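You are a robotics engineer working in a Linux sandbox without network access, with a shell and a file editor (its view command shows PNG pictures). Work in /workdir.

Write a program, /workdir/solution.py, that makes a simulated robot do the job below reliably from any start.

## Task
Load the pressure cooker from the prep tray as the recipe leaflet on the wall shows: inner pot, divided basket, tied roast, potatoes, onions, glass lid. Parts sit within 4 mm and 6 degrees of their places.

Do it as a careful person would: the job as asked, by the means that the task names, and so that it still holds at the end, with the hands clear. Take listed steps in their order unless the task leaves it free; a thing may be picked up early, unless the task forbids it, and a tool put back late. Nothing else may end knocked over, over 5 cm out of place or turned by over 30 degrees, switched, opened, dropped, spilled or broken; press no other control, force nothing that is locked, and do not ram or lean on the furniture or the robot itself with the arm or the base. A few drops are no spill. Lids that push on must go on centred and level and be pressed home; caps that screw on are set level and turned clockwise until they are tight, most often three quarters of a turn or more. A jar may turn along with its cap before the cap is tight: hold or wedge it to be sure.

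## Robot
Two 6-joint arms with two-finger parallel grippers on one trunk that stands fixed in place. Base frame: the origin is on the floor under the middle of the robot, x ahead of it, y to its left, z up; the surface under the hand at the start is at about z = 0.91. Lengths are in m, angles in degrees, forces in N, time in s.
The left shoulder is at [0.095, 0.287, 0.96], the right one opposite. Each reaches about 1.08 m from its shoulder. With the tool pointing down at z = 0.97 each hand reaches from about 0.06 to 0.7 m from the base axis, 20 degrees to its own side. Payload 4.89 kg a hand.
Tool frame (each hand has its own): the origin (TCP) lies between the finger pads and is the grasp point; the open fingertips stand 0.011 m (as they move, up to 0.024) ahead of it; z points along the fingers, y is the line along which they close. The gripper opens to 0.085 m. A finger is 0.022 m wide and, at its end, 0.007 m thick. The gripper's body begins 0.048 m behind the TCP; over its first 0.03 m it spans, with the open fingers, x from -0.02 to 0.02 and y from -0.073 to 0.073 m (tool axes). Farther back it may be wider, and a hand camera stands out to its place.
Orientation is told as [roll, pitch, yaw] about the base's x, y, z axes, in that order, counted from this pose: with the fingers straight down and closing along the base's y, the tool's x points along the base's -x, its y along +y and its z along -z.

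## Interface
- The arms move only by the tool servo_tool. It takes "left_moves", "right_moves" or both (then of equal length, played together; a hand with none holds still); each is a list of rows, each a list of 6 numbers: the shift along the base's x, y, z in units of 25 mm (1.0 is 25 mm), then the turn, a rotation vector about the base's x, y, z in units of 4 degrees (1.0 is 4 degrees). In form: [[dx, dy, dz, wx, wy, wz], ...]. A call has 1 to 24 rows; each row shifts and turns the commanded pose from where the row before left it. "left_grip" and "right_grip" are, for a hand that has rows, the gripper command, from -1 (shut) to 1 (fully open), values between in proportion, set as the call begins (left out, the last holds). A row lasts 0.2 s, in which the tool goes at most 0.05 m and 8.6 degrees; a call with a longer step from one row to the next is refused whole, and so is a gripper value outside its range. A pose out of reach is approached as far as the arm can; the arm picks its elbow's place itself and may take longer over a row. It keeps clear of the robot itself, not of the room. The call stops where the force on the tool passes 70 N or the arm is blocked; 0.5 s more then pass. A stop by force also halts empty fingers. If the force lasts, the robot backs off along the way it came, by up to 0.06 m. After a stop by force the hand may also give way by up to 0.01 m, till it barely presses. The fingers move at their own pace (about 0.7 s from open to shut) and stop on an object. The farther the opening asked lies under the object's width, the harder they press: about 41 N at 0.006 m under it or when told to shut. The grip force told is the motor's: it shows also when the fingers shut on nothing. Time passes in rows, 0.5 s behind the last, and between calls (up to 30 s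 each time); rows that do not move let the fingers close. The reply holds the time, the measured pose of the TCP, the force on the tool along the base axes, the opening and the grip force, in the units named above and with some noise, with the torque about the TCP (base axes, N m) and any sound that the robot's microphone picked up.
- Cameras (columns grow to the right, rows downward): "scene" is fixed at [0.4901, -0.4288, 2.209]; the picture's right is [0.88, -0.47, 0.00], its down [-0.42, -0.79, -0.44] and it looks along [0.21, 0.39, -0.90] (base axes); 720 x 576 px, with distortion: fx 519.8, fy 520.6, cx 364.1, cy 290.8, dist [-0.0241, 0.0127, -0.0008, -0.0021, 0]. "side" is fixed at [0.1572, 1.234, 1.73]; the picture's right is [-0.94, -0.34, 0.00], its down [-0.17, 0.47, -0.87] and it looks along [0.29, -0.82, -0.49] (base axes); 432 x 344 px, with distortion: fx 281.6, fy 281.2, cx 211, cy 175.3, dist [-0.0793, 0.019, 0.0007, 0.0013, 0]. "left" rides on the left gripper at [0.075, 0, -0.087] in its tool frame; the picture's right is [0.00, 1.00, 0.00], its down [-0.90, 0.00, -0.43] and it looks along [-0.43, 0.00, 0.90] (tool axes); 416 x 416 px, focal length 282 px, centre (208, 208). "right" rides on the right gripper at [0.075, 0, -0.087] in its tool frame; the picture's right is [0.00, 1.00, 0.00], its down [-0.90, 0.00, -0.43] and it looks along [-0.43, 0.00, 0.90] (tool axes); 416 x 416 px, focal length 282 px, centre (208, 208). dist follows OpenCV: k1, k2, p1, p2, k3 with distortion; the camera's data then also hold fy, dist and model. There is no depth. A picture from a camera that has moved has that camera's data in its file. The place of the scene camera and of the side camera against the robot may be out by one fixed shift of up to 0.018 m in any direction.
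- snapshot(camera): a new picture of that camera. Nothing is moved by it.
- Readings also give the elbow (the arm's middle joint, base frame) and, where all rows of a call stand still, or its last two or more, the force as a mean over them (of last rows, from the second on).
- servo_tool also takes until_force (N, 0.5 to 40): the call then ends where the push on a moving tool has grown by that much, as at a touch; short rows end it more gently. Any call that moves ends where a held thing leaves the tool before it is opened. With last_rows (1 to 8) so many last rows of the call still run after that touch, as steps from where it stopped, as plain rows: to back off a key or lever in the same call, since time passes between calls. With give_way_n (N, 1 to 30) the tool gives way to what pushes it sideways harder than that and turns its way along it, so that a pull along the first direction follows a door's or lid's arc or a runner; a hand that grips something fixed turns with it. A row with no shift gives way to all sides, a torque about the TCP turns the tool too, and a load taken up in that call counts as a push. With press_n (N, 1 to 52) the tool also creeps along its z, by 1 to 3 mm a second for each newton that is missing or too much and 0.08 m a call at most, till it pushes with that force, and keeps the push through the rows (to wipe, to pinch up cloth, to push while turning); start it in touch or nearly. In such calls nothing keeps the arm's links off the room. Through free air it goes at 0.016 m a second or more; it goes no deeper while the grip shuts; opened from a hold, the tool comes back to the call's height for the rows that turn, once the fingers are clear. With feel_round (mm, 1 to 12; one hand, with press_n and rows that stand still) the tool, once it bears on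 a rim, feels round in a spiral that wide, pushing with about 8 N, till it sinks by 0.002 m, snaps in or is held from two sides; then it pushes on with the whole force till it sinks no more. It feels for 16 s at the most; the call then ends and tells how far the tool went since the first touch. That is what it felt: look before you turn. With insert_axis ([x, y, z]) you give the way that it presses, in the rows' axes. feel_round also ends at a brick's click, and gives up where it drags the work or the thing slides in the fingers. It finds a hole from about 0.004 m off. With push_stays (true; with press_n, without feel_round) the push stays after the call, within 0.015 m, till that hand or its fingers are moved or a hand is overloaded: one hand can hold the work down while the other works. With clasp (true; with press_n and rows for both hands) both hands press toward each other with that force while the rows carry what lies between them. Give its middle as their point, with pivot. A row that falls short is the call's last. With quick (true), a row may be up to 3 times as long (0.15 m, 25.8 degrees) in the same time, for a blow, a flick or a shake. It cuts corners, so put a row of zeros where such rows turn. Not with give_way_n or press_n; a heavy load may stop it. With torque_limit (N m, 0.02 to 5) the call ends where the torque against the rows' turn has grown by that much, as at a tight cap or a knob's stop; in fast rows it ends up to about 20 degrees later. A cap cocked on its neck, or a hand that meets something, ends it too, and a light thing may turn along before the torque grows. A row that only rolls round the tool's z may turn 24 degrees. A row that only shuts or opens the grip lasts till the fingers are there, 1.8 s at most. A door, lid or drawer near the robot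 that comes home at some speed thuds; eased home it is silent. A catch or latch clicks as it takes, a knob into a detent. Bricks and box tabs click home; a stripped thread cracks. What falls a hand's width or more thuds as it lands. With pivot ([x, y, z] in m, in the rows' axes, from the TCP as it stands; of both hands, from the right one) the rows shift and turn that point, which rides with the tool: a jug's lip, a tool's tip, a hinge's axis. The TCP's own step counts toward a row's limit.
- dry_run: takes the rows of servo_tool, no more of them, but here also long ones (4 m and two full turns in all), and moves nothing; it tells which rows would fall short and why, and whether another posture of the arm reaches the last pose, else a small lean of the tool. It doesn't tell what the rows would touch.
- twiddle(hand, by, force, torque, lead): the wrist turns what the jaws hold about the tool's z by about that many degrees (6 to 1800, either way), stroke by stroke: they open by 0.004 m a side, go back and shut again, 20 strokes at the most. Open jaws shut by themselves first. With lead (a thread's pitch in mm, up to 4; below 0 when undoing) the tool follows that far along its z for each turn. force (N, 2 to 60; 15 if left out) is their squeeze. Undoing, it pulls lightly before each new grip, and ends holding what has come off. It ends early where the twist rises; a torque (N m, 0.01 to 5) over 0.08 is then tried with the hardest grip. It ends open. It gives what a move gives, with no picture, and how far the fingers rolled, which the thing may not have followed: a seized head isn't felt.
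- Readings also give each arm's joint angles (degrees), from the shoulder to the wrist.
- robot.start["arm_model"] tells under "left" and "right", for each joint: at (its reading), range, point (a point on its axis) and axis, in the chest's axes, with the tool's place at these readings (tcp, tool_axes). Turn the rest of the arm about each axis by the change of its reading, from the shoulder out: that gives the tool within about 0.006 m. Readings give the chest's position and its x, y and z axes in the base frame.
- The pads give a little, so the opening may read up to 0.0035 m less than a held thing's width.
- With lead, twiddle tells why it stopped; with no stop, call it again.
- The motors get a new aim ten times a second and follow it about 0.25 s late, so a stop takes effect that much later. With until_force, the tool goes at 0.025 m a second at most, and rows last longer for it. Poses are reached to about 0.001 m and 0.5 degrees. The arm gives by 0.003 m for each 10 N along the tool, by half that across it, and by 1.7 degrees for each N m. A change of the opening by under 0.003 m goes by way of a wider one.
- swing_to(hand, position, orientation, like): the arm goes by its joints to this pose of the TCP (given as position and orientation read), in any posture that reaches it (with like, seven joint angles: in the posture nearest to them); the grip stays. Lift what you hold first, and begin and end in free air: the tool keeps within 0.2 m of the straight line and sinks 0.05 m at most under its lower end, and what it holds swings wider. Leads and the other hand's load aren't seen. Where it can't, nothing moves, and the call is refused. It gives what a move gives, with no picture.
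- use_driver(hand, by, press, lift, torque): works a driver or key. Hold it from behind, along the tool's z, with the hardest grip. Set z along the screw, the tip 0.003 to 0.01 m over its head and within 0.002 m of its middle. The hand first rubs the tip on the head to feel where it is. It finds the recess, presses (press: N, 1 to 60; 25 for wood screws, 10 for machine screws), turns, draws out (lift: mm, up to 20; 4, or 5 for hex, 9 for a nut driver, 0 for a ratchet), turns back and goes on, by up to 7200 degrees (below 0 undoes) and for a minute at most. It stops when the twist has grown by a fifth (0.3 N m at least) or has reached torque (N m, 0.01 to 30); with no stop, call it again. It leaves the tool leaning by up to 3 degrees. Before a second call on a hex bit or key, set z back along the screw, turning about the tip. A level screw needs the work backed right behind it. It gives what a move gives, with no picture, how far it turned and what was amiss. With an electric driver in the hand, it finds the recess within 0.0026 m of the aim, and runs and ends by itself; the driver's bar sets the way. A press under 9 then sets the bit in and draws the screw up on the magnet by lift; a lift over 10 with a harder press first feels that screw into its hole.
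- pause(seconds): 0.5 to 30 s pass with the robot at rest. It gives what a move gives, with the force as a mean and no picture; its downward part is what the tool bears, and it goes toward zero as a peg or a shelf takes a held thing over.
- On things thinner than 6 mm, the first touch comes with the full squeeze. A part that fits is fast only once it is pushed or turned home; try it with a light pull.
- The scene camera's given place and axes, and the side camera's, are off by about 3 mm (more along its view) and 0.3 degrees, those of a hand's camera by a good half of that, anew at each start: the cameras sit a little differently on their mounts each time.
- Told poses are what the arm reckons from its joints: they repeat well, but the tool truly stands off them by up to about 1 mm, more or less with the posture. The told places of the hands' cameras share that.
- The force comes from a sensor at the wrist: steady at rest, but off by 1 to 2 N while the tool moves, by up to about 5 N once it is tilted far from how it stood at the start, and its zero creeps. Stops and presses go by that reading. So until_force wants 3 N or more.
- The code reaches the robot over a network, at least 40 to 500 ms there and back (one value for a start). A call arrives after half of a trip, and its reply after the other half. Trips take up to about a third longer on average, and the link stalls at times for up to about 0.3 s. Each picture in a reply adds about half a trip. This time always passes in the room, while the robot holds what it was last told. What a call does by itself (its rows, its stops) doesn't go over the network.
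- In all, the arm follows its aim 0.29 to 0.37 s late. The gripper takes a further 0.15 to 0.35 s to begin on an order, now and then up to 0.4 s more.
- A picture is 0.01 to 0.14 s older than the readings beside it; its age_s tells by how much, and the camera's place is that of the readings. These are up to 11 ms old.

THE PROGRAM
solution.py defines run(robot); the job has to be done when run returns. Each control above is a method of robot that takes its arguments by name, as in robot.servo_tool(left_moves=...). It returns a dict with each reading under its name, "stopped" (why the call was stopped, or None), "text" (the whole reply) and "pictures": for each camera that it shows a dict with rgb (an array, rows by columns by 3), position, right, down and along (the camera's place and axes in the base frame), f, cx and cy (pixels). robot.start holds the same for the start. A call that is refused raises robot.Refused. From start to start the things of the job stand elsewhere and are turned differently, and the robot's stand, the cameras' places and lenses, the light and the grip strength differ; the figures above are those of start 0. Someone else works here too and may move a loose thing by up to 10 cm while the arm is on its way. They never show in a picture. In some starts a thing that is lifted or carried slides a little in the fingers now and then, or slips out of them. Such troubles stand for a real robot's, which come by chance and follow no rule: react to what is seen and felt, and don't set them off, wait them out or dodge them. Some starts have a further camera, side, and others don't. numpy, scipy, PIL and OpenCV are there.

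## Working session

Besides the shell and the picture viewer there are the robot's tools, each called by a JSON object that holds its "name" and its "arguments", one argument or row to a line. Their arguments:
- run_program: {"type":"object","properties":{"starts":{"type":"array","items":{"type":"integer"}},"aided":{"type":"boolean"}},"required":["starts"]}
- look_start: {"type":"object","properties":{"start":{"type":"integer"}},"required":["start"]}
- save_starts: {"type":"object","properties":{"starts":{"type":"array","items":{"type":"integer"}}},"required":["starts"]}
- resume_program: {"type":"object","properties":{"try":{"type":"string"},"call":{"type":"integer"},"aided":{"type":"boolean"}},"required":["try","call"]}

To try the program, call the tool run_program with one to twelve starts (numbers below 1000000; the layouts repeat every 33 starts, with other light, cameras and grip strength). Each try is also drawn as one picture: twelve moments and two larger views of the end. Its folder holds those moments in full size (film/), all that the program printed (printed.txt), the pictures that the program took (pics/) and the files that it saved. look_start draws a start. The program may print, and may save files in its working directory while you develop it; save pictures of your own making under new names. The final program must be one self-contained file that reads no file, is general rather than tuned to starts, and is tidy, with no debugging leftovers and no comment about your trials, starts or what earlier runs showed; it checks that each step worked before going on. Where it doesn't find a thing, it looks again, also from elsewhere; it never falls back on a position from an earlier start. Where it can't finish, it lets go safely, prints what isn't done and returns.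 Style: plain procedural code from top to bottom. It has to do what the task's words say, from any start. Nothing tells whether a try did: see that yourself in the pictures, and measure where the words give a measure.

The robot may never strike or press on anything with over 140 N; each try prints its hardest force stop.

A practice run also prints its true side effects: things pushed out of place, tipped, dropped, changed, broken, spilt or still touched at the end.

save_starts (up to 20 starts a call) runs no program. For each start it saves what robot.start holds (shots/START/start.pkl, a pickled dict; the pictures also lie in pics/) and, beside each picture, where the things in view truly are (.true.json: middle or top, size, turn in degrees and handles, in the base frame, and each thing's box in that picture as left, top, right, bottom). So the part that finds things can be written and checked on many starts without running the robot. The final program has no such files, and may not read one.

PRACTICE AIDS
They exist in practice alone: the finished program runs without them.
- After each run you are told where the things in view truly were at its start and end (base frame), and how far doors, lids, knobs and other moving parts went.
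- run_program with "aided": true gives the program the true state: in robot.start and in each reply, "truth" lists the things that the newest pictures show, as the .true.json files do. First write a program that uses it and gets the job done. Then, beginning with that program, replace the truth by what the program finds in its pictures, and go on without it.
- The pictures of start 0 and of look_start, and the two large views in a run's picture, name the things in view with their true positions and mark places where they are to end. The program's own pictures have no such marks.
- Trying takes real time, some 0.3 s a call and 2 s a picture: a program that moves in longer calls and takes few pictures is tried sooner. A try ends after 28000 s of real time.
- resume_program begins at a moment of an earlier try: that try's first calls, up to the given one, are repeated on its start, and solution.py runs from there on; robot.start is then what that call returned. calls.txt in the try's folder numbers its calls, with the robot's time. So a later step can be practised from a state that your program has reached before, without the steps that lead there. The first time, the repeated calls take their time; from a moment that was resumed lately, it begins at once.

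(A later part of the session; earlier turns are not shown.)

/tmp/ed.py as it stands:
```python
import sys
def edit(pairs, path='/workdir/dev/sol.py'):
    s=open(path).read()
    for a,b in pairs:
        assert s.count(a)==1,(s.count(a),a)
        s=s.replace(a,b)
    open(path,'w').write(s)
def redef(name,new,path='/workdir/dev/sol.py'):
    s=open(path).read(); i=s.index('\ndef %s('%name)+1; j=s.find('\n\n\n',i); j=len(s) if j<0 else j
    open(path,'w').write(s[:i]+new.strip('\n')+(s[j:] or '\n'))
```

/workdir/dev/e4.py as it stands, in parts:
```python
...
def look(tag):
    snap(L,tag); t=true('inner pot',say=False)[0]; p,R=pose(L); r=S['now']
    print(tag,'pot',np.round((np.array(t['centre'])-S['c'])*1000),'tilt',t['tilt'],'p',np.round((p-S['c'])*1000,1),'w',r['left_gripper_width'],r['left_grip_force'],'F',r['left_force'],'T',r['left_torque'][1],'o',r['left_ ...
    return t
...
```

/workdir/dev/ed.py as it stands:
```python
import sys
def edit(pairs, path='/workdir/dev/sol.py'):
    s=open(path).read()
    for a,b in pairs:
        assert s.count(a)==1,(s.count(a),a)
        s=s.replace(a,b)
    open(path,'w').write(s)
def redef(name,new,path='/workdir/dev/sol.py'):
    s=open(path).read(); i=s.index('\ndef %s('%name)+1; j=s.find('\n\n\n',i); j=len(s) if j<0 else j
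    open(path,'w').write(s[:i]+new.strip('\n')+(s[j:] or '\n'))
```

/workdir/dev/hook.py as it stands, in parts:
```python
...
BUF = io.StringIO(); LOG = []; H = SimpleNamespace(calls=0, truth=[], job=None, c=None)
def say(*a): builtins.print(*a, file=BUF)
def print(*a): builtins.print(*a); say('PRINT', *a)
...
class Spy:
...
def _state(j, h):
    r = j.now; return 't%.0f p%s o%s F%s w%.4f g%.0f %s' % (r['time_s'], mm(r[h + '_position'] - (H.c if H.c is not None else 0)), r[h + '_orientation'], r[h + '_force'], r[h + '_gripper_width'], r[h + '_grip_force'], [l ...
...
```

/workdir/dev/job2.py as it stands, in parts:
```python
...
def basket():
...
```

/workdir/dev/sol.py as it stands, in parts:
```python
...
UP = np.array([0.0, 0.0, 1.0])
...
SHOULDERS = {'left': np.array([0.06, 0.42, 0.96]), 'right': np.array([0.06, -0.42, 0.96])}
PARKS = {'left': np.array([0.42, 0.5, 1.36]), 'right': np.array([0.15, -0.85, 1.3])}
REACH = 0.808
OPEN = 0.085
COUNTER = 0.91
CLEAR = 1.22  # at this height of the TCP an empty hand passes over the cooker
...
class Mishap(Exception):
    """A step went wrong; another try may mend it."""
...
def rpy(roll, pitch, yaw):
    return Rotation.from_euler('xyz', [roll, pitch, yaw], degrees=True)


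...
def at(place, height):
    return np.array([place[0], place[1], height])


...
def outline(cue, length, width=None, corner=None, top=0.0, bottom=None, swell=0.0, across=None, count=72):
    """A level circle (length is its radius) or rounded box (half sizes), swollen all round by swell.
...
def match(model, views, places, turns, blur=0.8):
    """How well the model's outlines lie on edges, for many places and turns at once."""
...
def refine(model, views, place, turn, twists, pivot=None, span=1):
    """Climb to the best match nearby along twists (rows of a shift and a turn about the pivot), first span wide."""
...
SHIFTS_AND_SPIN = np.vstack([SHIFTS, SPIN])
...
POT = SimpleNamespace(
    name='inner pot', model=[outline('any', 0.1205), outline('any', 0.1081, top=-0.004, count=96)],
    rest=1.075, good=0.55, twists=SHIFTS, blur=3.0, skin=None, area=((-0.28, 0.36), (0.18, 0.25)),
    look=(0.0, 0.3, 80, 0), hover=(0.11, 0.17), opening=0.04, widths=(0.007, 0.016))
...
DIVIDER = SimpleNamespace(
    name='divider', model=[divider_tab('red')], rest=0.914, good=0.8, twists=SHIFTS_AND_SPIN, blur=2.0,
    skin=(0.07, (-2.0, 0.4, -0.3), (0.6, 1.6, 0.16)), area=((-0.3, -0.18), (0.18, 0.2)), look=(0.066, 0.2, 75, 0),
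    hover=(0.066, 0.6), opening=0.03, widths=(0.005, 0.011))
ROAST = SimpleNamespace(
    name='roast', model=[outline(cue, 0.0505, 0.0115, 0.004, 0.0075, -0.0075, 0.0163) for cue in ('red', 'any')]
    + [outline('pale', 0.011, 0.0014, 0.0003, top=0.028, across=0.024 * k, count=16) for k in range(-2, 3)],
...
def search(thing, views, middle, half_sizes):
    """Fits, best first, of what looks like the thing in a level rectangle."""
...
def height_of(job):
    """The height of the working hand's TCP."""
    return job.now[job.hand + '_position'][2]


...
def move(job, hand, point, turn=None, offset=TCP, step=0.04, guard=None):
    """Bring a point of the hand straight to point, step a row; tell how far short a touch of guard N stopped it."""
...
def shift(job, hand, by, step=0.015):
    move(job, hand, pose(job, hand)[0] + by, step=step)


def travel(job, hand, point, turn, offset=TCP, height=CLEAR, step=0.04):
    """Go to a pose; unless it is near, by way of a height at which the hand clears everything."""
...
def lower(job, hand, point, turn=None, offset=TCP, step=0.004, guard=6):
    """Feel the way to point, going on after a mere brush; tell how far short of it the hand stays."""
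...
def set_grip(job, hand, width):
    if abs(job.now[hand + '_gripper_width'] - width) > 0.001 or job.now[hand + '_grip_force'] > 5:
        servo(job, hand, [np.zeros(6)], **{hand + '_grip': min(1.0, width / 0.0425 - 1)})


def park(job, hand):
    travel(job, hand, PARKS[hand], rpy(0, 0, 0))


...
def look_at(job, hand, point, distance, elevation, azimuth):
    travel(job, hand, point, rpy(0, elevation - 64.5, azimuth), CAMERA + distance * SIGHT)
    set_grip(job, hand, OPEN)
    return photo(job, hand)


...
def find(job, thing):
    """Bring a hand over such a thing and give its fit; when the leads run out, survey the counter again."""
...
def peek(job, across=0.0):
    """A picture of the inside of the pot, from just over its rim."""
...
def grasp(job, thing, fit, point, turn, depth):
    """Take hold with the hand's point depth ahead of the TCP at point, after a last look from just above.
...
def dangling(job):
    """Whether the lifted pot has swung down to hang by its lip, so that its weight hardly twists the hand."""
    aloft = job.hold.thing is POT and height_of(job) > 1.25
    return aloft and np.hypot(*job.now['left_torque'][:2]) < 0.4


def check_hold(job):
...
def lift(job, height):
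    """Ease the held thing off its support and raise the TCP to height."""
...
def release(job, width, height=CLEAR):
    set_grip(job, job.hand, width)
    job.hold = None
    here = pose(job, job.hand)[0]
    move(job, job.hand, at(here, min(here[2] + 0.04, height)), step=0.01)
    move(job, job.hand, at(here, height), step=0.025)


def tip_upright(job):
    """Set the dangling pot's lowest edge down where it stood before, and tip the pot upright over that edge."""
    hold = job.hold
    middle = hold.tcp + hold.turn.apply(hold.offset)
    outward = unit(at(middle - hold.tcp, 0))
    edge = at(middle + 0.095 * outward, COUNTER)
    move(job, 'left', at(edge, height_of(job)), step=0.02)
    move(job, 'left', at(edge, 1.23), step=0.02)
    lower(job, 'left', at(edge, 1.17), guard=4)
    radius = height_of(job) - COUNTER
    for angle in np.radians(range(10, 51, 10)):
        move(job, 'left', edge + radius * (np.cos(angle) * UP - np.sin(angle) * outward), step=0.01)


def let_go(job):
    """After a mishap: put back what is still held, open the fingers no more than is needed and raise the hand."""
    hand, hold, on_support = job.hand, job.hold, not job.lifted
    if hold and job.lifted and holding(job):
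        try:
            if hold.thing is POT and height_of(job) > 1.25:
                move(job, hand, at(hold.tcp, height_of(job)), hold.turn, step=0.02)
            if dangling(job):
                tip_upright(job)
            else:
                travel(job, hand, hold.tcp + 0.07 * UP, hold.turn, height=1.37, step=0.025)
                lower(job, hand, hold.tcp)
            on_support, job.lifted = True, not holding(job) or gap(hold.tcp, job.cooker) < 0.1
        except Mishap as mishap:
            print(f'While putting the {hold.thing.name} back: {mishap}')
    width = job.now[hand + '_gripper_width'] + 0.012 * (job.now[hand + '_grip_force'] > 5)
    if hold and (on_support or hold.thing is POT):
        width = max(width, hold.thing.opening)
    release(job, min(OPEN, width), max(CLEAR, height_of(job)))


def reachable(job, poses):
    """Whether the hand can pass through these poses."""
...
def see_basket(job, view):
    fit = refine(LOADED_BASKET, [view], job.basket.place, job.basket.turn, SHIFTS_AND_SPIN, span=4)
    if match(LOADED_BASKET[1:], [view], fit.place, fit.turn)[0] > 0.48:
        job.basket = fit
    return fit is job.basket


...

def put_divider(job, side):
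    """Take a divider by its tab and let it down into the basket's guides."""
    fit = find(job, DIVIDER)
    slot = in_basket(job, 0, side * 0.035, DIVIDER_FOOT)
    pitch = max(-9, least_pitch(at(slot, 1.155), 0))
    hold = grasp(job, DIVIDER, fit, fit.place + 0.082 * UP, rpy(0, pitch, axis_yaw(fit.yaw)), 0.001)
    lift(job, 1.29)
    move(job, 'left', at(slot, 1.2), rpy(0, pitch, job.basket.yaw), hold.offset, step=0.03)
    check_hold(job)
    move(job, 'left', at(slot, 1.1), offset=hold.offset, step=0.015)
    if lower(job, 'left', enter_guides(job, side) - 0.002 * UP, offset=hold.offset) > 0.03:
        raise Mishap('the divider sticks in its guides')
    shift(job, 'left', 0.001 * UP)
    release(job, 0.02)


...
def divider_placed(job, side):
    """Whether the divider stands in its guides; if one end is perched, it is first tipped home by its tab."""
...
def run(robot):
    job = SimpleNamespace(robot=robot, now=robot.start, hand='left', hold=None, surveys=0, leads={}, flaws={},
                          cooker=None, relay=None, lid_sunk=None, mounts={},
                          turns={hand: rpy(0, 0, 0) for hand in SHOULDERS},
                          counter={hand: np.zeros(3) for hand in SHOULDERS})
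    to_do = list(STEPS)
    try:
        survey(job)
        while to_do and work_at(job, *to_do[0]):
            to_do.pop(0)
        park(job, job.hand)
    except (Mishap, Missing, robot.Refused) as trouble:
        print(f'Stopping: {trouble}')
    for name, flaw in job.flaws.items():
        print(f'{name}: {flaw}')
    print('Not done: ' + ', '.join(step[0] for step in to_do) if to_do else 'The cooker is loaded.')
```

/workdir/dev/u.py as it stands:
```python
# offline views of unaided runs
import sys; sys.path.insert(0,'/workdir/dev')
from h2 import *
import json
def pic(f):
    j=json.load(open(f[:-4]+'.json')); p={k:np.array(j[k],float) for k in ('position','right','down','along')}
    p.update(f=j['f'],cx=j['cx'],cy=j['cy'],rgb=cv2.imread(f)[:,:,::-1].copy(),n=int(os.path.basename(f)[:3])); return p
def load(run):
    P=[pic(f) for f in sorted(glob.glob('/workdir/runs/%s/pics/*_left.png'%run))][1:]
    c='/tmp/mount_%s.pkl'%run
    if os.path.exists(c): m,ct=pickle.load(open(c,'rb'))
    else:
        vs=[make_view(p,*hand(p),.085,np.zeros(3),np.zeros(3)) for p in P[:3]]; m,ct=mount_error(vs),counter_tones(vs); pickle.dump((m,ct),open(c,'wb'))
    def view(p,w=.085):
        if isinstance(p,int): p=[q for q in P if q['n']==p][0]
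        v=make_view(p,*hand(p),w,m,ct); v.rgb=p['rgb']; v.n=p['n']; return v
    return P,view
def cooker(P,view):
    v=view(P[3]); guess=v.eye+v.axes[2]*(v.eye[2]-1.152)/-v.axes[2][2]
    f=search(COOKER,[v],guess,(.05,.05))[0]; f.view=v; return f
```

{"name": "resume_program", "arguments": {
  "try": "055_start718",
  "call": 31,
  "aided": true
}}

```text
start 718: the program ran to its end; ended at 141 s after 26 calls; force stops 0; side effects: none; picture: runs/057_start718/film.png
truly, at the start (base frame, m): inner pot middle [0.529, 0.461, 0.992], turned -82.0 degrees; roasting basket middle [0.485, 0.177, 0.977], turned -94.0 degrees; basket divider middle [0.513, -0.037, 0.955], turned -90.0 degrees; basket divider middle [0.513, -0.082, 0.955], turned -90.0 degrees; tied roast middle [0.528, -0.138, 0.942], turned -175.0 degrees; red potato middle [0.468, -0.239, 0.935], turned -90.0 degrees; white onion middle [0.548, -0.41, 0.932], turned 25.0 degrees; red potato middle [0.539, -0.495, 0.931], turned 90.0 degrees; white onion middle [0.577, -0.307, 0.936], turned 175.0 degrees; glass lid middle [0.804, 0.406, 0.935], turned -90.0 degrees; minus key middle [0.66, 0.159, 1.068], slid to -0.0 (shut 0.0, open 0.002); plus key middle [0.657, 0.072, 1.068], slid to -0.0 (shut 0.0, open 0.002); rice key middle [0.66, 0.151, 1.022], slid to -0.0 (shut 0.0, open 0.002); meat key middle [0.658, 0.116, 1.022], slid to -0.0 (shut 0.0, open 0.002); steam key middle [0.657, 0.08, 1.022], slid to -0.0 (shut 0.0, open 0.002); sear key middle [0.66, 0.151, 0.993], slid to -0.0 (shut 0.0, open 0.002)
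truly, at the end (base frame, m): inner pot middle [0.521, 0.464, 0.992], turned -81.0 degrees; roasting basket middle [0.485, 0.177, 0.977], turned -94.0 degrees; basket divider middle [0.513, -0.037, 0.955], turned -90.0 degrees; basket divider middle [0.513, -0.082, 0.955], turned -90.0 degrees; tied roast middle [0.528, -0.138, 0.942], turned -175.0 degrees; red potato middle [0.468, -0.239, 0.935], turned -90.0 degrees; white onion middle [0.548, -0.41, 0.932], turned 25.0 degrees; red potato middle [0.539, -0.495, 0.931], turned 90.0 degrees; white onion middle [0.577, -0.307, 0.936], turned 175.0 degrees; glass lid middle [0.804, 0.406, 0.935], turned -90.0 degrees
truly, parts that move: minus key slides from 0 (shut) to 2 (open) mm: -0 at the start, -0 to -0 on the way, -0 at the end; plus key slides from 0 (shut) to 2 (open) mm: -0 at the start, -0 to -0 on the way, -0 at the end; rice key slides from 0 (shut) to 2 (open) mm: -0 at the start, -0 to -0 on the way, -0 at the end; meat key slides from 0 (shut) to 2 (open) mm: -0 at the start, -0 to -0 on the way, -0 at the end; steam key slides from 0 (shut) to 2 (open) mm: -0 at the start, -0 to -0 on the way, -0 at the end; sear key slides from 0 (shut) to 2 (open) mm: -0 at the start, -0 to -0 on the way, -0 at the end; box near outer flap turns from 0 (shut) to 150 (open) degrees: 6.4 at the start, 6.4 to 6.4 on the way, 6.4 at the end; box front inner flap turns from 0 (shut) to 150 (open) degrees: -0 at the start, -0 to -0 on the way, -0 at the end
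the pot has slid in the fingers as far as its lip
move 107.9 [0.4171, 0.4607, 1.315] [-11.0, -0.1, 90.0] [-0.2, 0.4, -8.0] [-0.08, -0.14, 0.0] 0.0077 21.0 [([0.419, 0.465, 1.16], -85.0, 55)] []
move 112.5 [0.625, 0.4608, 1.3151] [-11.6, -0.2, 90.1] [-0.1, 0.0, -8.1] [-0.03, -0.11, 0.0] 0.0077 20.4 [([0.628, 0.465, 1.16], -85.0, 54)] []
move 115.2 [0.6238, 0.4608, 1.2298] [-11.5, 0.2, 90.1] [0.1, -0.1, -7.4] [0.0, -0.05, 0.0] 0.0077 21.2 [([0.626, 0.464, 1.075], -85.0, 55)] []
move 118.6 [0.6239, 0.4606, 1.1914] [-11.6, 0.1, 90.1] [-0.1, 0.4, -5.5] [-0.03, -0.1, -0.01] 0.0077 20.9 [([0.627, 0.464, 1.036], -85.0, 54)] []
move 120.0 [0.6234, 0.4603, 1.1917] [-11.7, 0.0, 90.1] [0.0, 0.2, -5.9] [0.01, -0.22, -0.01] 0.0077 20.7 [([0.627, 0.464, 1.036], -85.0, 54)] []
move 123.0 [0.5751, 0.4613, 1.1884] [-11.6, -0.1, 89.5] [0.8, 0.4, -0.8] [-0.01, -0.21, -0.02] 0.0096 20.3 [([0.603, 0.464, 1.035], -84.0, 44)] []
move 125.9 [0.5276, 0.4614, 1.1752] [-11.3, 0.1, 89.9] [-0.6, -0.3, 0.5] [-0.06, -0.2, -0.05] 0.0112 20.6 [([0.581, 0.464, 1.03], -83.0, 33)] []
move 128.8 [0.4825, 0.4605, 1.1529] [-11.6, 0.1, 90.3] [-0.6, -0.4, -1.4] [-0.03, -0.14, -0.06] 0.0122 20.4 [([0.559, 0.464, 1.021], -81.0, 22)] []
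move 131.6 [0.4434, 0.4606, 1.1249] [-11.1, -0.2, 90.2] [0.6, -0.4, -2.5] [0.06, -0.08, -0.02] 0.0128 21.4 [([0.54, 0.464, 1.008], -81.0, 12)] []
move 134.5 [0.4088, 0.4612, 1.0913] [-11.7, 0.0, 90.1] [0.3, 0.8, -2.9] [-0.01, -0.18, -0.02] 0.0131 20.8 [([0.523, 0.464, 0.994], -81.0, 1)] []
move 138.6 [0.4082, 0.4616, 1.1315] [-11.7, 0.0, 89.6] [0.3, 0.6, -0.7] [-0.07, 0.01, -0.03] 0.04 0.1 [([0.521, 0.464, 0.992], -81.0, 0)] []
move 141.2 [0.408, 0.4615, 1.2201] [-11.3, 0.0, 90.1] [0.2, 0.2, -0.7] [-0.02, 0.01, -0.01] 0.04 0.1 [([0.521, 0.464, 0.992], -81.0, 0)] []
```

```bash
cd /workdir; python3 - <<'E'
import sys; sys.path.insert(0,'/workdir/dev')
from ed import *
edit([('''            if hold.thing is POT and height_of(job) > 1.25:
                move(job, hand, at(hold.tcp, height_of(job)), hold.turn, step=0.02)
            if dangling(job):
                tip_upright(job)
            else:
                travel(job, hand, hold.tcp + 0.07 * UP, hold.turn, height=1.37, step=0.025)
                lower(job, hand, hold.tcp)
''','''            above = at(hold.tcp, max(height_of(job), hold.tcp[2] + 0.07))
            travel(job, hand, above, hold.turn, height=1.37, step=0.025)
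            if dangling(job):
                tip_upright(job)
            else:
                move(job, hand, hold.tcp + 0.07 * UP, step=0.025)
                lower(job, hand, hold.tcp)
'''),
('middle + 0.095 * outward','middle + 0.103 * outward'),
('''ROAST = SimpleNamespace(
''','''FALLEN = SimpleNamespace(  # a divider that lies flat or leans; its origin is its tab's middle, its x the tab's way
    name='fallen divider', model=[outline('red', 0.0115, 0.0175, 0.0003, 0.0015, -0.0015, 0.0024, count=48)],
    rest=0.935, good=0.5, twists=SHIFTS_AND_SPIN, blur=2.0, skin=(0.0, *DIVIDER.skin[1:]), hover=(0.07, 0.5),
    opening=0.06, widths=(0.034, 0.044))
WHOLE_FALLEN = FALLEN.model + [outline('any', 0.0845, 0.0275, 0.002, 0.0015, -0.0015, across=-0.04, count=120)]
ROAST = SimpleNamespace(
'''),
('''def put_divider(job, side):
    """Take a divider by its tab and let it down into the basket's guides."""
    fit = find(job, DIVIDER)
''','''def seek_fallen(job):
    """The fit, from two pictures, of a divider that has fallen on or by the tray; None if there is none."""
    middle = at(job.cooker + [-0.29, -0.13, 0], FALLEN.rest)
    views = [look_at(job, 'left', middle, 0.34, 70, azimuth) for azimuth in (45, -45)]
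    twists, fits = np.vstack([SHIFTS_AND_SPIN, [0, 0, 0.002, 0, 0, 0]]), []
    for view in views:
        for tab in search(FALLEN, [view], middle, (0.2, 0.25)):
            ray = (tab.place - view.eye) / (tab.place - view.eye)[2]
            trials = np.array(list(itertools.product(np.arange(-0.02, 0.055, 0.005), [0], range(-60, 25, 6),
                                                     tab.yaw + np.r_[-9:10:3, 171:190:3])))
            places, turns = tab.place + trials[:, :1] * ray, Rotation.from_euler('xyz', trials[:, 1:], degrees=True)
            best = int(match(WHOLE_FALLEN, views, places, turns, 2.0).argmax())
            tilts = np.c_[np.zeros((2, 3)), turns[best].apply([[2, 0, 0], [0, 4, 0]])]
            fits.append(refine(WHOLE_FALLEN, views, places[best], turns[best], np.vstack([twists, tilts])))
            fits[-1].view = view
    return max((fit for fit in fits if fit.score > FALLEN.good), key=lambda fit: fit.score, default=None)


def hold_upright(job, fallen):
    """Lift a fallen divider by the ends of its tab and pass it to the right hand, which turns it upright."""
    turn = rpy(0, 0, fallen.yaw)
    hold = grasp(job, FALLEN, fallen, fallen.place + turn.apply([0.003, 0, 0]), turn, 0.017)
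    lift(job, 1.17)
    place = np.array([job.cooker[0] - 0.3, 0.08, 1.17])
    move(job, 'left', place, rpy(0, 0, -30), hold.offset, step=0.02)
    check_hold(job)
    lying = rpy(0, hold.twist.as_euler('xyz', degrees=True)[1], -30)
    tcp, turn = place + lying.apply([-0.037, -0.068, 0]), lying * rpy(90, 0, 15)
    job.helping = True
    move(job, 'right', tcp + turn.apply(0.1 * UP), turn)
    set_grip(job, 'right', 0.06)
    if move(job, 'right', tcp, step=0.01, guard=6) > 0.005:
        raise Mishap('the right hand meets the divider')
    set_grip(job, 'right', 0)
    if job.now['right_gripper_width'] < 0.001:
        raise Mishap('the right hand misses the divider')
    release(job, FALLEN.opening, 1.27)
    job.lifted = False
    twists = np.array([np.r_[lying.apply(twist[:3]), lying.apply(twist[3:])] for twist in SHIFTS_AND_SPIN])
    fit = refine(WHOLE_FALLEN, [look_at(job, 'left', place, 0.27, 70, -30)], place, lying, twists, span=4)
    righting = rpy(0, -90, -30) * fit.turn.inv()
    move(job, 'right', place + righting.apply(tcp - fit.place), righting * turn, step=0.02)
    view = look_at(job, 'left', place, *DIVIDER.look[1:3], 60)
    fit = refine(DIVIDER.model, [view], place - 0.0675 * UP, rpy(0, 0, 60), SHIFTS_AND_SPIN, span=3)
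    fit.view = view
    if fit.score < DIVIDER.good:
        raise Mishap('the divider is not upright in the right hand')
    return fit


def dismiss_helper(job):
    """Let the right hand, if it is helping, open, draw back and park."""
    if job.helping:
        job.helping = False
        set_grip(job, 'right', 0.04)
        shift(job, 'right', job.turns['right'].apply(0.1 * UP))
        move(job, 'right', PARKS['right'], rpy(0, 0, 0))


def put_divider(job, side):
    """Take a divider by its tab and let it down into the basket's guides."""
    fallen = job.dropped and seek_fallen(job)
    fit = hold_upright(job, fallen) if fallen else find(job, DIVIDER)
'''),
('''    lift(job, 1.29)
''','''    dismiss_helper(job)
    lift(job, 1.29)
''')])
E
grep -n "snapshot" runs/055_start720/calls.txt | sed -n 17,26p; sed -n 118,134p runs/055_start720/calls.txt; python3 - <<'E'
import sys; sys.path.insert(0,'/workdir/dev')
from u import *
import u
for run in ('055_start720','044_start330'):
    P,view=load(run); print(pickle.load(open('/tmp/mount_%s.pkl'%run,'rb'))); print(cooker(P,view).place)
E
grep -n snapshot runs/044_start330/calls.txt | tail -22 | head -8
```

```text
109:109 286.3 s snapshot
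113:113 295.4 s snapshot
116:116 299.2 s snapshot
128:128 325.5 s snapshot
132:132 334.6 s snapshot
134:134 337.3 s snapshot
137:137 344.4 s snapshot
142:142 356.5 s snapshot
145:145 363.6 s snapshot
150:150 375.6 s snapshot
118 303.9 s servo_tool
119 305.8 s servo_tool
120 307.8 s servo_tool
121 310.5 s servo_tool
122 312.2 s servo_tool
123 314.7 s servo_tool
124 316.1 s servo_tool
125 320.0 s servo_tool
126 322.2 s servo_tool
127 325.3 s servo_tool
128 325.5 s snapshot
129 327.9 s servo_tool
130 332.0 s servo_tool
131 334.4 s servo_tool
132 334.6 s snapshot
133 337.1 s servo_tool
134 337.3 s snapshot
(array([ 0.,  0., -0.]), array([4.9, 0.1, 0.2], dtype=float32))
[0.8 0.5 1.2]
(array([-0., -0., -0.]), array([5. , 0.1, 0.2], dtype=float32))
[0.7 0.3 1.2]
124:124 314.9 s snapshot
128:128 324.0 s snapshot
131:131 328.2 s snapshot
147:147 369.3 s snapshot
151:151 378.6 s snapshot
154:154 383.0 s snapshot
173:173 438.3 s snapshot
177:177 447.6 s snapshot
```

```bash
cd /workdir; python3 - <<'E'
import sys; sys.path.insert(0,'/workdir/dev')
from u import *
for run in ('055_start720','044_start330'):
    P,view=load(run); m,ct=pickle.load(open('/tmp/mount_%s.pkl'%run,'rb')); print(m.tolist(),ct.tolist(),cooker(P,view).place.tolist())
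E
sed -n 150,175p runs/044_start330/calls.txt | tr '\n' ';'; grep -n "job.helping\|job.dropped" dev/sol.py
```

```text
[0.001, 0.0022, -0.002] [4.936267375946045, 0.07486554235219955, 0.17722941935062408] [0.7647300619565216, 0.4582236442567746, 1.152]
[-0.0008, -0.0006000000000000001, -0.0008] [5.002164840698242, 0.07056552916765213, 0.19321691989898682] [0.7153054704836103, 0.3086594815523032, 1.152]
150 378.3 s servo_tool;151 378.6 s snapshot;152 380.4 s servo_tool;153 382.8 s servo_tool;154 383.0 s snapshot;155 384.7 s servo_tool;156 387.4 s servo_tool;157 389.3 s servo_tool;158 391.4 s servo_tool;159 396.0 s servo_tool;160 400.9 s servo_tool;161 404.2 s servo_tool;162 409.3 s servo_tool;163 410.7 s servo_tool;164 415.2 s servo_tool;165 420.9 s servo_tool;166 424.1 s servo_tool;167 425.6 s servo_tool;168 427.6 s servo_tool;169 428.9 s servo_tool;170 433.0 s servo_tool;171 434.9 s servo_tool;172 438.0 s servo_tool;173 438.3 s snapshot;174 440.8 s servo_tool;175 445.0 s servo_tool;877:    job.helping = True
901:    if job.helping:
902:        job.helping = False
910:    fallen = job.dropped and seek_fallen(job)
```

```bash
cd /workdir; python3 - <<'E'
import sys; sys.path.insert(0,'/workdir/dev')
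from ed import *
edit([('''    release(job, min(OPEN, width), max(CLEAR, height_of(job)))
''','''    release(job, min(OPEN, width), max(CLEAR, height_of(job)))
    dismiss_helper(job)
    job.dropped = job.dropped or bool(hold) and hold.thing is DIVIDER
'''),
('''                          cooker=None, relay=None, lid_sunk=None, mounts={},
''','''                          cooker=None, relay=None, lid_sunk=None, dropped=False, helping=False, mounts={},
''')])
E
cat > dev/x11.py <<'E'


CASES = {720: ([0.001, 0.0022, -0.002], [4.936, 0.0749, 0.177], [0.7647, 0.4582, 1.152]),
         330: ([-0.0008, -0.0006, -0.0008], [5.002, 0.0706, 0.193], [0.7153, 0.3087, 1.152])}
def mkjob(robot, n):
    m, ct, c = map(np.array, CASES[n])
    job = SimpleNamespace(robot=Spy(robot), now=robot.start, hand='left', hold=None, surveys=1, leads={'divider': []}, flaws={}, cooker=c, yaw=-2.0, glance=0,
                          relay=None, lid_sunk=None, dropped=True, helping=False, mounts={'left': m}, counter={'left': ct}, lifted=False)
    job.turns = {hand: rpy(*job.now[hand + '_orientation']) for hand in SHOULDERS}
    job.basket = SimpleNamespace(place=at(job.cooker, 1.0), turn=rpy(0, 0, -2), yaw=-2.0); H.job = job
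    return job
def dividers(job):
    return [(x['centre'], x['yaw'], x['tilt']) for x in H.truth if 'divider' in x['name']]
_seek = seek_fallen
def seek_fallen(job):
    t = time.process_time(); f = _seek(job); say('SEEK', f and (f.place.round(4).tolist(), f.turn.as_euler('xyz', degrees=True), round(f.score, 2)), dividers(job), time.process_time() - t); return f
_move = move
def move(job, hand, *a, **k):
    try: return _move(job, hand, *a, **k)
    finally:
        if job.helping: say('   mv', hand, _state(job, hand), job.now[hand + '_joint angles'], job.now['left_force'])
_set = set_grip
def set_grip(job, hand, w):
    _set(job, hand, w)
    if job.helping: say('   grip', hand, _state(job, hand), job.now['left_force'], job.now['left_torque'], job.now['left_gripper_width'])
_ref = refine
def refine(model, *a, **k):
    f = _ref(model, *a, **k)
    if model is WHOLE_FALLEN and H.job.helping: say('   refit', f.place.round(4).tolist(), f.turn.as_euler('xyz', degrees=True), round(f.score, 2), dividers(H.job))
    return f
def run(robot):
    try: trial(robot)
    except Exception: say(traceback.format_exc())
    finally: pickle.dump(LOG, open('log.pkl', 'wb')); open('notes.txt', 'w').write(BUF.getvalue()); builtins.print(BUF.getvalue())
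E
cat > dev/t1.py <<'E'
def trial(robot):
    job = mkjob(robot, 720)
    see_basket(job, peek(job))
    job.tries_left = 7
    try: put_divider(job, -1)
    except (Mishap, robot.Refused) as m: say('MISHAP', m); return
    say('placed', divider_placed(job, -1), dividers(job))
E
cat dev/sol.py dev/hook.py dev/x11.py dev/t1.py > solution.py
```

```text
(no output)
```

{"name": "resume_program", "arguments": {
  "try": "055_start720",
  "call": 124,
  "aided": true
}}

```text
start 720: the program ran to its end; ended at 381 s after 23 calls; force stops 0; side effects: roast divider0 is still touched; picture: runs/058_start720/film.png
truly, at the start (base frame, m): inner pot middle [0.48, 0.815, 0.992], turned -82.0 degrees; roasting basket middle [0.465, 0.445, 0.979], turned -90.0 degrees; basket divider middle [0.465, 0.305, 0.955], turned -90.0 degrees; basket divider middle [0.465, 0.26, 0.955], turned -90.0 degrees; tied roast middle [0.465, 0.187, 0.942], turned 2.0 degrees; red potato middle [0.42, 0.103, 0.935], turned -90.0 degrees; white onion middle [0.51, 0.103, 0.936], turned -90.0 degrees; red potato middle [0.363, -0.046, 0.931], turned -37.0 degrees; white onion middle [0.497, -0.057, 0.932], turned -16.0 degrees; glass lid middle [0.755, 0.756, 0.935], turned -90.0 degrees; rice paddle middle [0.618, 0.037, 0.915], turned -87.0 degrees; prep tray middle [0.465, 0.275, 0.921], turned -90.0 degrees; plus key middle [0.607, 0.421, 1.068], slid to -0.0 (shut 0.0, open 0.002)
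truly, at the end (base frame, m): inner pot middle [0.765, 0.459, 1.078], turned -92.0 degrees; roasting basket middle [0.767, 0.459, 1.065], turned -92.0 degrees; basket divider middle [0.443, 0.093, 1.176], turned -31.0 degrees; basket divider middle [0.768, 0.494, 1.055], turned -92.0 degrees; tied roast middle [0.465, 0.187, 0.942], turned 2.0 degrees; red potato middle [0.42, 0.103, 0.935], turned -90.0 degrees; white onion middle [0.51, 0.103, 0.936], turned -90.0 degrees; red potato middle [0.363, -0.046, 0.931], turned -37.0 degrees; white onion middle [0.497, -0.057, 0.932], turned -16.0 degrees; glass lid middle [0.755, 0.756, 0.935], turned -90.0 degrees; rice paddle middle [0.618, 0.037, 0.915], turned -87.0 degrees; prep tray middle [0.465, 0.275, 0.921], turned -90.0 degrees; steam valve middle [0.742, 0.068, 0.934], turned to 0.0 degrees (shut 0.0, open 60.0); plus key middle [0.607, 0.421, 1.068], slid to -0.0 (shut 0.0, open 0.002); steam key middle [0.607, 0.429, 1.022], slid to -0.0 (shut 0.0, open 0.002); pressure lid middle [0.815, 0.095, 0.954], turned -70.0 degrees
truly, parts that move: plus key slides from 0 (shut) to 2 (open) mm: -0 at the start, -0 to -0 on the way, -0 at the end; minus key slides from 0 (shut) to 2 (open) mm: -0 at the start, -0 to -0 on the way, -0 at the end; steam key slides from 0 (shut) to 2 (open) mm: -0 at the start, -0 to -0 on the way, -0 at the end; meat key slides from 0 (shut) to 2 (open) mm: -0 at the start, -0 to -0 on the way, -0 at the end; rice key slides from 0 (shut) to 2 (open) mm: -0 at the start, -0 to -0 on the way, -0 at the end; warm key slides from 0 (shut) to 2 (open) mm: -0 at the start, -0 to -0 on the way, -0 at the end; sear key slides from 0 (shut) to 2 (open) mm: -0 at the start, -0 to -0 on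 the way, -0 at the end; box near outer flap turns from 0 (shut) to 150 (open) degrees: 6.4 at the start, 6.4 to 6.4 on the way, 6.4 at the end
   #5 refine<see_basket<trial basket score 1.05 err [-1.4,-0.9,0.0] yaw -0.3 TRUE [2.0,-1.0,1065.0] y-92 t0
SEEK ([0.4632, 0.3725, 0.9203], array([-0.2,  5.5, 89.6]), np.float64(0.88)) [([0.465, 0.349, 0.926], 90.0, 101), ([0.768, 0.494, 1.055], -92.0, 0)] 5.660582498
   #17 shut t360 p[-300.3,-83.1,936.7] o[0.0, -0.2, 90.0] F[0.4, 0.0, 0.6] w0.0400 g28 
   mv right t381 p[-404.9,-561.3,1178.3] o[86.0, 5.1, -14.0] F[-0.6, 1.3, -0.2] w0.0852 g0  [-12.3, -34.0, 0.0, 146.4, 131.0, 4.2, 23.7] [-0.3, -0.1, -0.6]
MISHAP the arm does not reach there
```

```bash
cd /workdir; python3 - <<'E'
import sys; sys.path.insert(0,'/workdir/dev')
from ed import *
edit([('''    place = np.array([job.cooker[0] - 0.3, 0.08, 1.17])
    move(job, 'left', place, rpy(0, 0, -30), hold.offset, step=0.02)
''','''    place, yaw = np.array([job.cooker[0] - 0.27, 0.1, 1.17]), -60
    move(job, 'left', place, rpy(0, 0, yaw), hold.offset, step=0.02)
'''),
("degrees=True)[1], -30)","degrees=True)[1], yaw)"),
("0.27, 70, -30)]","0.27, 70, yaw)]"),
("rpy(0, -90, -30)","rpy(0, -90, yaw)"),
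("*DIVIDER.look[1:3], 60)","*DIVIDER.look[1:3], yaw + 90)"),
("rpy(0, 0, 60), SHIFTS_AND_SPIN","rpy(0, 0, yaw + 90), SHIFTS_AND_SPIN"),
("tcp + turn.apply(0.1 * UP), turn)","tcp + turn.apply(0.07 * UP), turn)"),
("job.turns['right'].apply(0.1 * UP))","job.turns['right'].apply(0.07 * UP))"),
])
E
cat dev/sol.py dev/hook.py dev/x11.py dev/t1.py > solution.py
```

```text
(no output)
```

{"name": "resume_program", "arguments": {
  "try": "055_start720",
  "call": 124,
  "aided": true
}}

```text
start 720: the program ran to its end; ended at 380 s after 23 calls; force stops 0; side effects: roast divider0 is still touched; picture: runs/059_start720/film.png
truly, at the start (base frame, m): inner pot middle [0.48, 0.815, 0.992], turned -82.0 degrees; roasting basket middle [0.465, 0.445, 0.979], turned -90.0 degrees; basket divider middle [0.465, 0.305, 0.955], turned -90.0 degrees; basket divider middle [0.465, 0.26, 0.955], turned -90.0 degrees; tied roast middle [0.465, 0.187, 0.942], turned 2.0 degrees; red potato middle [0.42, 0.103, 0.935], turned -90.0 degrees; white onion middle [0.51, 0.103, 0.936], turned -90.0 degrees; red potato middle [0.363, -0.046, 0.931], turned -37.0 degrees; white onion middle [0.497, -0.057, 0.932], turned -16.0 degrees; glass lid middle [0.755, 0.756, 0.935], turned -90.0 degrees; rice paddle middle [0.618, 0.037, 0.915], turned -87.0 degrees; prep tray middle [0.465, 0.275, 0.921], turned -90.0 degrees; plus key middle [0.607, 0.421, 1.068], slid to -0.0 (shut 0.0, open 0.002)
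truly, at the end (base frame, m): inner pot middle [0.765, 0.459, 1.078], turned -92.0 degrees; roasting basket middle [0.767, 0.459, 1.065], turned -92.0 degrees; basket divider middle [0.482, 0.122, 1.175], turned -58.0 degrees; basket divider middle [0.768, 0.494, 1.055], turned -92.0 degrees; tied roast middle [0.465, 0.187, 0.942], turned 2.0 degrees; red potato middle [0.42, 0.103, 0.935], turned -90.0 degrees; white onion middle [0.51, 0.103, 0.936], turned -90.0 degrees; red potato middle [0.363, -0.046, 0.931], turned -37.0 degrees; white onion middle [0.497, -0.057, 0.932], turned -16.0 degrees; glass lid middle [0.755, 0.756, 0.935], turned -90.0 degrees; rice paddle middle [0.618, 0.037, 0.915], turned -87.0 degrees; prep tray middle [0.465, 0.275, 0.921], turned -90.0 degrees; steam valve middle [0.742, 0.068, 0.934], turned to 0.0 degrees (shut 0.0, open 60.0); plus key middle [0.607, 0.421, 1.068], slid to -0.0 (shut 0.0, open 0.002); steam key middle [0.607, 0.429, 1.022], slid to -0.0 (shut 0.0, open 0.002); pressure lid middle [0.815, 0.095, 0.954], turned -70.0 degrees
truly, parts that move: plus key slides from 0 (shut) to 2 (open) mm: -0 at the start, -0 to -0 on the way, -0 at the end; steam key slides from 0 (shut) to 2 (open) mm: -0 at the start, -0 to -0 on the way, -0 at the end; meat key slides from 0 (shut) to 2 (open) mm: -0 at the start, -0 to -0 on the way, -0 at the end; minus key slides from 0 (shut) to 2 (open) mm: -0 at the start, -0 to -0 on the way, -0 at the end; warm key slides from 0 (shut) to 2 (open) mm: -0 at the start, -0 to -0 on the way, -0 at the end; slow key slides from 0 (shut) to 2 (open) mm: -0 at the start, -0 to -0 on the way, -0 at the end; rice key slides from 0 (shut) to 2 (open) mm: -0 at the start, -0 to -0 on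 the way, -0 at the end; start key slides from 0 (shut) to 2 (open) mm: -0 at the start, -0 to -0 on the way, -0 at the end
   #5 refine<see_basket<trial basket score 0.94 err [-1.2,-0.8,0.0] yaw -0.1 TRUE [2.0,-1.0,1065.0] y-92 t0
SEEK ([0.4633, 0.3724, 0.9199], array([-0.4,  5.5, 89.7]), np.float64(0.88)) [([0.465, 0.349, 0.926], 90.0, 101), ([0.768, 0.494, 1.055], -92.0, 0)] 3.8696621490000003
   #17 shut t359 p[-300.1,-83.7,936.8] o[0.2, 0.2, 90.4] F[-0.2, 0.1, 0.8] w0.0400 g28 
   mv right t380 p[-461.3,-675.8,1209.7] o[64.4, 3.5, -31.6] F[-0.5, 1.2, -0.3] w0.0852 g0  [-75.6, -58.7, 0.0, 115.2, 0.2, 50.9, -63.2] [-0.4, -0.6, -0.6]
MISHAP the arm does not reach there
```

```bash
cd /workdir; python3 - <<'E'
import sys; sys.path.insert(0,'/workdir/dev')
from ed import *
edit([('''    job.helping = True
''','''    job.helping = True
    move(job, 'right', STANDBY, rpy(0, 0, 0))
'''),
('''        move(job, 'right', PARKS['right'], rpy(0, 0, 0))
''','''        move(job, 'right', STANDBY, rpy(0, 0, 0))
        park(job, 'right')
'''),
('''REACH = 0.808
''','''STANDBY = np.array([0.45, -0.2, 1.25])  # from here the right hand comes to help the left one
REACH = 0.808
''')])
E
cat > dev/t1.py <<'E'
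def trial(robot):
    job = mkjob(robot, 720); job.basket.place = np.array([0.766, 0.458, 1.0])
    job.tries_left = 7
    try: put_divider(job, -1)
    except (Mishap, robot.Refused) as m: say('MISHAP', m); return
    say('placed', divider_placed(job, -1), dividers(job))
E
cat dev/sol.py dev/hook.py dev/x11.py dev/t1.py > solution.py
```

```text
(no output)
```

{"name": "resume_program", "arguments": {
  "try": "055_start720",
  "call": 124,
  "aided": true
}}

```text
start 720: the program ran to its end; ended at 347 s after 12 calls; force stops 0; side effects: roast tray is still touched; roast divider0 is still touched; picture: runs/060_start720/film.png
truly, at the start (base frame, m): inner pot middle [0.48, 0.815, 0.992], turned -82.0 degrees; roasting basket middle [0.465, 0.445, 0.979], turned -90.0 degrees; basket divider middle [0.465, 0.305, 0.955], turned -90.0 degrees; basket divider middle [0.465, 0.26, 0.955], turned -90.0 degrees; tied roast middle [0.465, 0.187, 0.942], turned 2.0 degrees; red potato middle [0.42, 0.103, 0.935], turned -90.0 degrees; white onion middle [0.51, 0.103, 0.936], turned -90.0 degrees; red potato middle [0.363, -0.046, 0.931], turned -37.0 degrees; white onion middle [0.497, -0.057, 0.932], turned -16.0 degrees; glass lid middle [0.755, 0.756, 0.935], turned -90.0 degrees; rice paddle middle [0.618, 0.037, 0.915], turned -87.0 degrees; prep tray middle [0.465, 0.275, 0.921], turned -90.0 degrees; plus key middle [0.607, 0.421, 1.068], slid to -0.0 (shut 0.0, open 0.002)
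truly, at the end (base frame, m): inner pot middle [0.765, 0.459, 1.078], turned -92.0 degrees; roasting basket middle [0.767, 0.459, 1.065], turned -92.0 degrees; basket divider middle [0.464, 0.349, 0.926], turned 90.0 degrees; basket divider middle [0.768, 0.494, 1.055], turned -92.0 degrees; tied roast middle [0.465, 0.187, 0.942], turned 2.0 degrees; red potato middle [0.42, 0.103, 0.935], turned -90.0 degrees; white onion middle [0.51, 0.103, 0.936], turned -90.0 degrees; red potato middle [0.363, -0.046, 0.931], turned -37.0 degrees; white onion middle [0.497, -0.057, 0.932], turned -16.0 degrees; glass lid middle [0.755, 0.756, 0.935], turned -90.0 degrees; prep tray middle [0.465, 0.275, 0.921], turned -90.0 degrees; start key middle [0.607, 0.439, 0.961], slid to -0.0 (shut 0.0, open 0.002); warm key middle [0.607, 0.429, 0.993], slid to -0.0 (shut 0.0, open 0.002); steam key middle [0.607, 0.429, 1.022], slid to -0.0 (shut 0.0, open 0.002); slow key middle [0.608, 0.465, 0.993], slid to -0.0 (shut 0.0, open 0.002); cancel key middle [0.609, 0.491, 0.961], slid to -0.0 (shut 0.0, open 0.002)
truly, parts that move: plus key slides from 0 (shut) to 2 (open) mm: -0 at the start, -0 to -0 on the way, -0 at the end; steam key slides from 0 (shut) to 2 (open) mm: -0 at the start, -0 to -0 on the way, -0 at the end; meat key slides from 0 (shut) to 2 (open) mm: -0 at the start, -0 to -0 on the way, -0 at the end; minus key slides from 0 (shut) to 2 (open) mm: -0 at the start, -0 to -0 on the way, -0 at the end; warm key slides from 0 (shut) to 2 (open) mm: -0 at the start, -0 to -0 on the way, -0 at the end; slow key slides from 0 (shut) to 2 (open) mm: -0 at the start, -0 to -0 on the way, -0 at the end; start key slides from 0 (shut) to 2 (open) mm: -0 at the start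, -0 to -0 on the way, -0 at the end; rice key slides from 0 (shut) to 2 (open) mm: -0 at the start, -0 to -0 on the way, -0 at the end
SEEK ([0.4636, 0.3727, 0.9181], array([-0.3, 12.5, 89.5]), np.float64(0.89)) [([0.465, 0.349, 0.926], 90.0, 101), ([0.768, 0.494, 1.055], -92.0, 0)] 3.677096399
Traceback (most recent call last):
  File "solution.py", line 1369, in run
    try: trial(robot)
         ~~~~~^^^^^^^
  File "solution.py", line 1375, in trial
    try: put_divider(job, -1)
         ~~~~~~~~~~~^^^^^^^^^
  File "solution.py", line 916, in put_divider
    fit = hold_upright(job, fallen) if fallen else find(job, DIVIDER)
          ~~~~~~~~~~~~^^^^^^^^^^^^^
  File "solution.py", line 873, in hold_upright
    hold = grasp(job, FALLEN, fallen, fallen.place + turn.apply([0.003, 0, 0]), turn, 0.017)
  File "solution.py", line 600, in grasp
    squeeze(job, thing)
    ~~~~~~~^^^^^^^^^^^^
  File "solution.py", line 1302, in _g
    after(out, *a, **k); return out
    ~~~~~^^^^^^^^^^^^^^
  File "solution.py", line 1322, in <lambda>
    _wrap('squeeze', lambda out, j, th: say('   #%d shut' % H.calls, _state(j, j.hand)))
                                                                     ~~~~~~^^^^^^^^^^^
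  File "solution.py", line 1305, in _state
    r = j.now; return 't%.0f p%s o%s F%s w%.4f g%.0f %s' % (r['time_s'], mm(r[h + '_position'] - (H.c if H.c is not None else 0)), r[h + '_orientation'], r[h + '_force'], r[h + '_gripper_width'], r[h + '_grip_force'], [l for l in r['text'].split('\n') if 'hud' in l or 'ound:' in l] or '')
                                                                            ~~~~~~~~~~~~~~~~~~~^~~~~~~~~~~~~~~~~~~~~~~~~~~~~~~~~
TypeError: unsupported operand type(s) for -: 'list' and 'int'
```

```bash
cd /workdir; sed -i 's/yaw=-2.0); H.job = job/yaw=-2.0); H.job = job; H.c = at(c, 0)/' dev/x11.py; cat dev/sol.py dev/hook.py dev/x11.py dev/t1.py > solution.py
```

```text
(no output)
```

{"name": "resume_program", "arguments": {
  "try": "055_start720",
  "call": 124,
  "aided": true
}}

```text
start 720: the program ran to its end; ended at 476 s after 68 calls; force stops 0; side effects: none; picture: runs/061_start720/film.png
truly, at the start (base frame, m): inner pot middle [0.48, 0.815, 0.992], turned -82.0 degrees; roasting basket middle [0.465, 0.445, 0.979], turned -90.0 degrees; basket divider middle [0.465, 0.305, 0.955], turned -90.0 degrees; basket divider middle [0.465, 0.26, 0.955], turned -90.0 degrees; tied roast middle [0.465, 0.187, 0.942], turned 2.0 degrees; red potato middle [0.42, 0.103, 0.935], turned -90.0 degrees; white onion middle [0.51, 0.103, 0.936], turned -90.0 degrees; red potato middle [0.363, -0.046, 0.931], turned -37.0 degrees; white onion middle [0.497, -0.057, 0.932], turned -16.0 degrees; glass lid middle [0.755, 0.756, 0.935], turned -90.0 degrees; rice paddle middle [0.618, 0.037, 0.915], turned -87.0 degrees; prep tray middle [0.465, 0.275, 0.921], turned -90.0 degrees; plus key middle [0.607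, 0.421, 1.068], slid to -0.0 (shut 0.0, open 0.002)
truly, at the end (base frame, m): inner pot middle [0.765, 0.459, 1.078], turned -92.0 degrees; roasting basket middle [0.767, 0.459, 1.065], turned -92.0 degrees; basket divider middle [0.766, 0.423, 1.055], turned 88.0 degrees; basket divider middle [0.768, 0.493, 1.055], turned -92.0 degrees; tied roast middle [0.465, 0.187, 0.942], turned 2.0 degrees; red potato middle [0.42, 0.103, 0.935], turned -90.0 degrees; white onion middle [0.51, 0.103, 0.936], turned -90.0 degrees; red potato middle [0.363, -0.046, 0.931], turned -37.0 degrees; white onion middle [0.497, -0.057, 0.932], turned -16.0 degrees; glass lid middle [0.755, 0.756, 0.935], turned -90.0 degrees; pressure cooker middle [0.765, 0.46, 1.031], turned -92.0 degrees; meat key middle [0.608, 0.465, 1.022], slid to -0.0 (shut 0.0, open 0.002); steam key middle [0.607, 0.429, 1.022], slid to -0.0 (shut 0.0, open 0.002); rice key middle [0.61, 0.501, 1.022], slid to -0.0 (shut 0.0, open 0.002); slow key middle [0.608, 0.465, 0.993], slid to -0.0 (shut 0.0, open 0.002); warm key middle [0.607, 0.429, 0.993], slid to -0.0 (shut 0.0, open 0.002)
truly, parts that move: plus key slides from 0 (shut) to 2 (open) mm: -0 at the start, -0 to -0 on the way, -0 at the end; steam key slides from 0 (shut) to 2 (open) mm: -0 at the start, -0 to -0 on the way, -0 at the end; meat key slides from 0 (shut) to 2 (open) mm: -0 at the start, -0 to -0 on the way, -0 at the end; minus key slides from 0 (shut) to 2 (open) mm: -0 at the start, -0 to -0 on the way, -0 at the end; warm key slides from 0 (shut) to 2 (open) mm: -0 at the start, -0 to -0 on the way, -0 at the end; slow key slides from 0 (shut) to 2 (open) mm: -0 at the start, -0 to -0 on the way, -0 at the end; start key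 slides from 0 (shut) to 2 (open) mm: -0 at the start, -0 to -0 on the way, -0 at the end; rice key slides from 0 (shut) to 2 (open) mm: -0 at the start, -0 to -0 on the way, -0 at the end
.7] F[0.4, 0.4, -0.4] w0.0600 g0  [22.3, 7.9, 0.0, 62.5, 70.1, 90.3, -37.4] [0.4, 0.4, -0.4]
   mv left t389 p[-283.5,-335.2,1330.1] o[0.0, 5.1, -60.1] F[0.2, 0.1, 0.5] w0.0600 g0  [21.6, 11.1, 0.0, 48.1, 55.2, 93.2, -38.4] [0.2, 0.1, 0.5]
   grip left t391 p[-283.5,-335.2,1330.1] o[0.0, 5.1, -60.1] F[0.0, -0.1, 0.4] w0.0852 g0  [0.0, -0.1, 0.4] [0.01, -0.02, -0.01] 0.0852
   refit [0.4936, 0.0984, 1.1699] [  0.    4.8 -59.6] 0.76 [([0.482, 0.122, 1.172], -59.0, 95), ([0.768, 0.494, 1.055], -92.0, 0)]
   mv right t398 p[-327.5,-391.2,1131.2] o[1.0, -75.3, 29.0] F[0.7, 1.4, -0.6] w0.0029 g23  [45.6, 11.6, 0.0, 124.0, 210.3, 105.0, 4.3] [0.1, -0.2, -0.1]
   mv left t403 p[-263.9,-355.1,1263.8] o[0.1, 10.5, 30.2] F[0.4, 0.1, 0.0] w0.0852 g0  [17.8, 10.9, 0.0, 58.7, 62.4, 82.3, 47.6] [0.4, 0.1, 0.0]
   grip left t403 p[-263.9,-355.1,1263.8] o[0.1, 10.5, 30.2] F[0.4, 0.1, 0.0] w0.0852 g0  [0.4, 0.1, 0.0] [-0.02, 0.03, -0.01] 0.0852
   #32 refine<hold_upright<put_divider divider score 1.49 err [-1.0,-1.1,-0.5] yaw 0.3 TRUE [-268.7,-357.2,1144.0] y120 t0
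   mv left t405 p[-270.2,-358.6,1252.4] o[-0.2, 0.1, 30.1] F[0.1, -0.2, 0.6] w0.0852 g0  [21.9, 6.3, 0.0, 67.1, 73.5, 89.8, 52.0] [0.1, -0.2, 0.6]
   grip left t406 p[-270.1,-358.3,1252.2] o[-0.2, 0.1, 30.1] F[0.5, -0.3, 0.7] w0.0304 g0  [0.5, -0.3, 0.7] [0.05, 0.07, -0.02] 0.0304
   #35 refine<grasp<put_divider divider score 1.47 last 1.46 err [-1.0,-1.1,-0.5] yaw 0.3 TRUE [-268.7,-357.2,1144.0] y120 t0
   mv left t408 p[-269.9,-358.3,1231.1] o[-0.2, 0.1, 30.1] F[0.2, -0.3, 1.1] w0.0304 g0  [21.9, 5.5, 0.0, 71.2, 76.8, 89.8, 52.0] [0.2, -0.3, 1.1]
   mv left t411 p[-269.8,-358.5,1185.5] o[0.2, -0.2, 30.1] F[-0.1, -0.5, 1.0] w0.0304 g0  [22.2, 4.6, 0.0, 79.0, 83.6, 90.3, 52.2] [-0.1, -0.5, 1.0]
   #38 shut t413 p[-269.9,-358.3,1185.5] o[0.3, -0.2, 30.4] F[-1.4, 0.8, 0.6] w0.0079 g28 
   #58 touch move<move<lower t458 p[-0.2,-35.4,1102.3] o[0.1, -0.3, -1.9] F[0.0, 0.0, 2.0] w0.0079 g28 
   #59 touch move<move<lower t460 p[-0.3,-35.4,1102.3] o[0.1, -0.4, -1.9] F[-0.5, 0.0, 1.8] w0.0079 g28 
   #60 release release<put_divider<trial t461 p[-0.3,-35.3,1103.7] o[0.3, 0.1, -2.0] F[-0.5, 0.4, -0.6] w0.0079 g28 
   #68 refine<see_basket<see_divider basket score 0.93 err [-1.3,-1.4,0.0] yaw 0.1 TRUE [2.3,0.8,1065.0] y-92 t0
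   #68 refine<see_divider<divider_placed divider score 1.35 err [-1.3,-0.5,0.0] yaw 0.1 TRUE [1.3,-35.2,1055.0] y88 t0
placed True [([0.766, 0.423, 1.055], 88.0, 0), ([0.768, 0.493, 1.055], -92.0, 0)]
```

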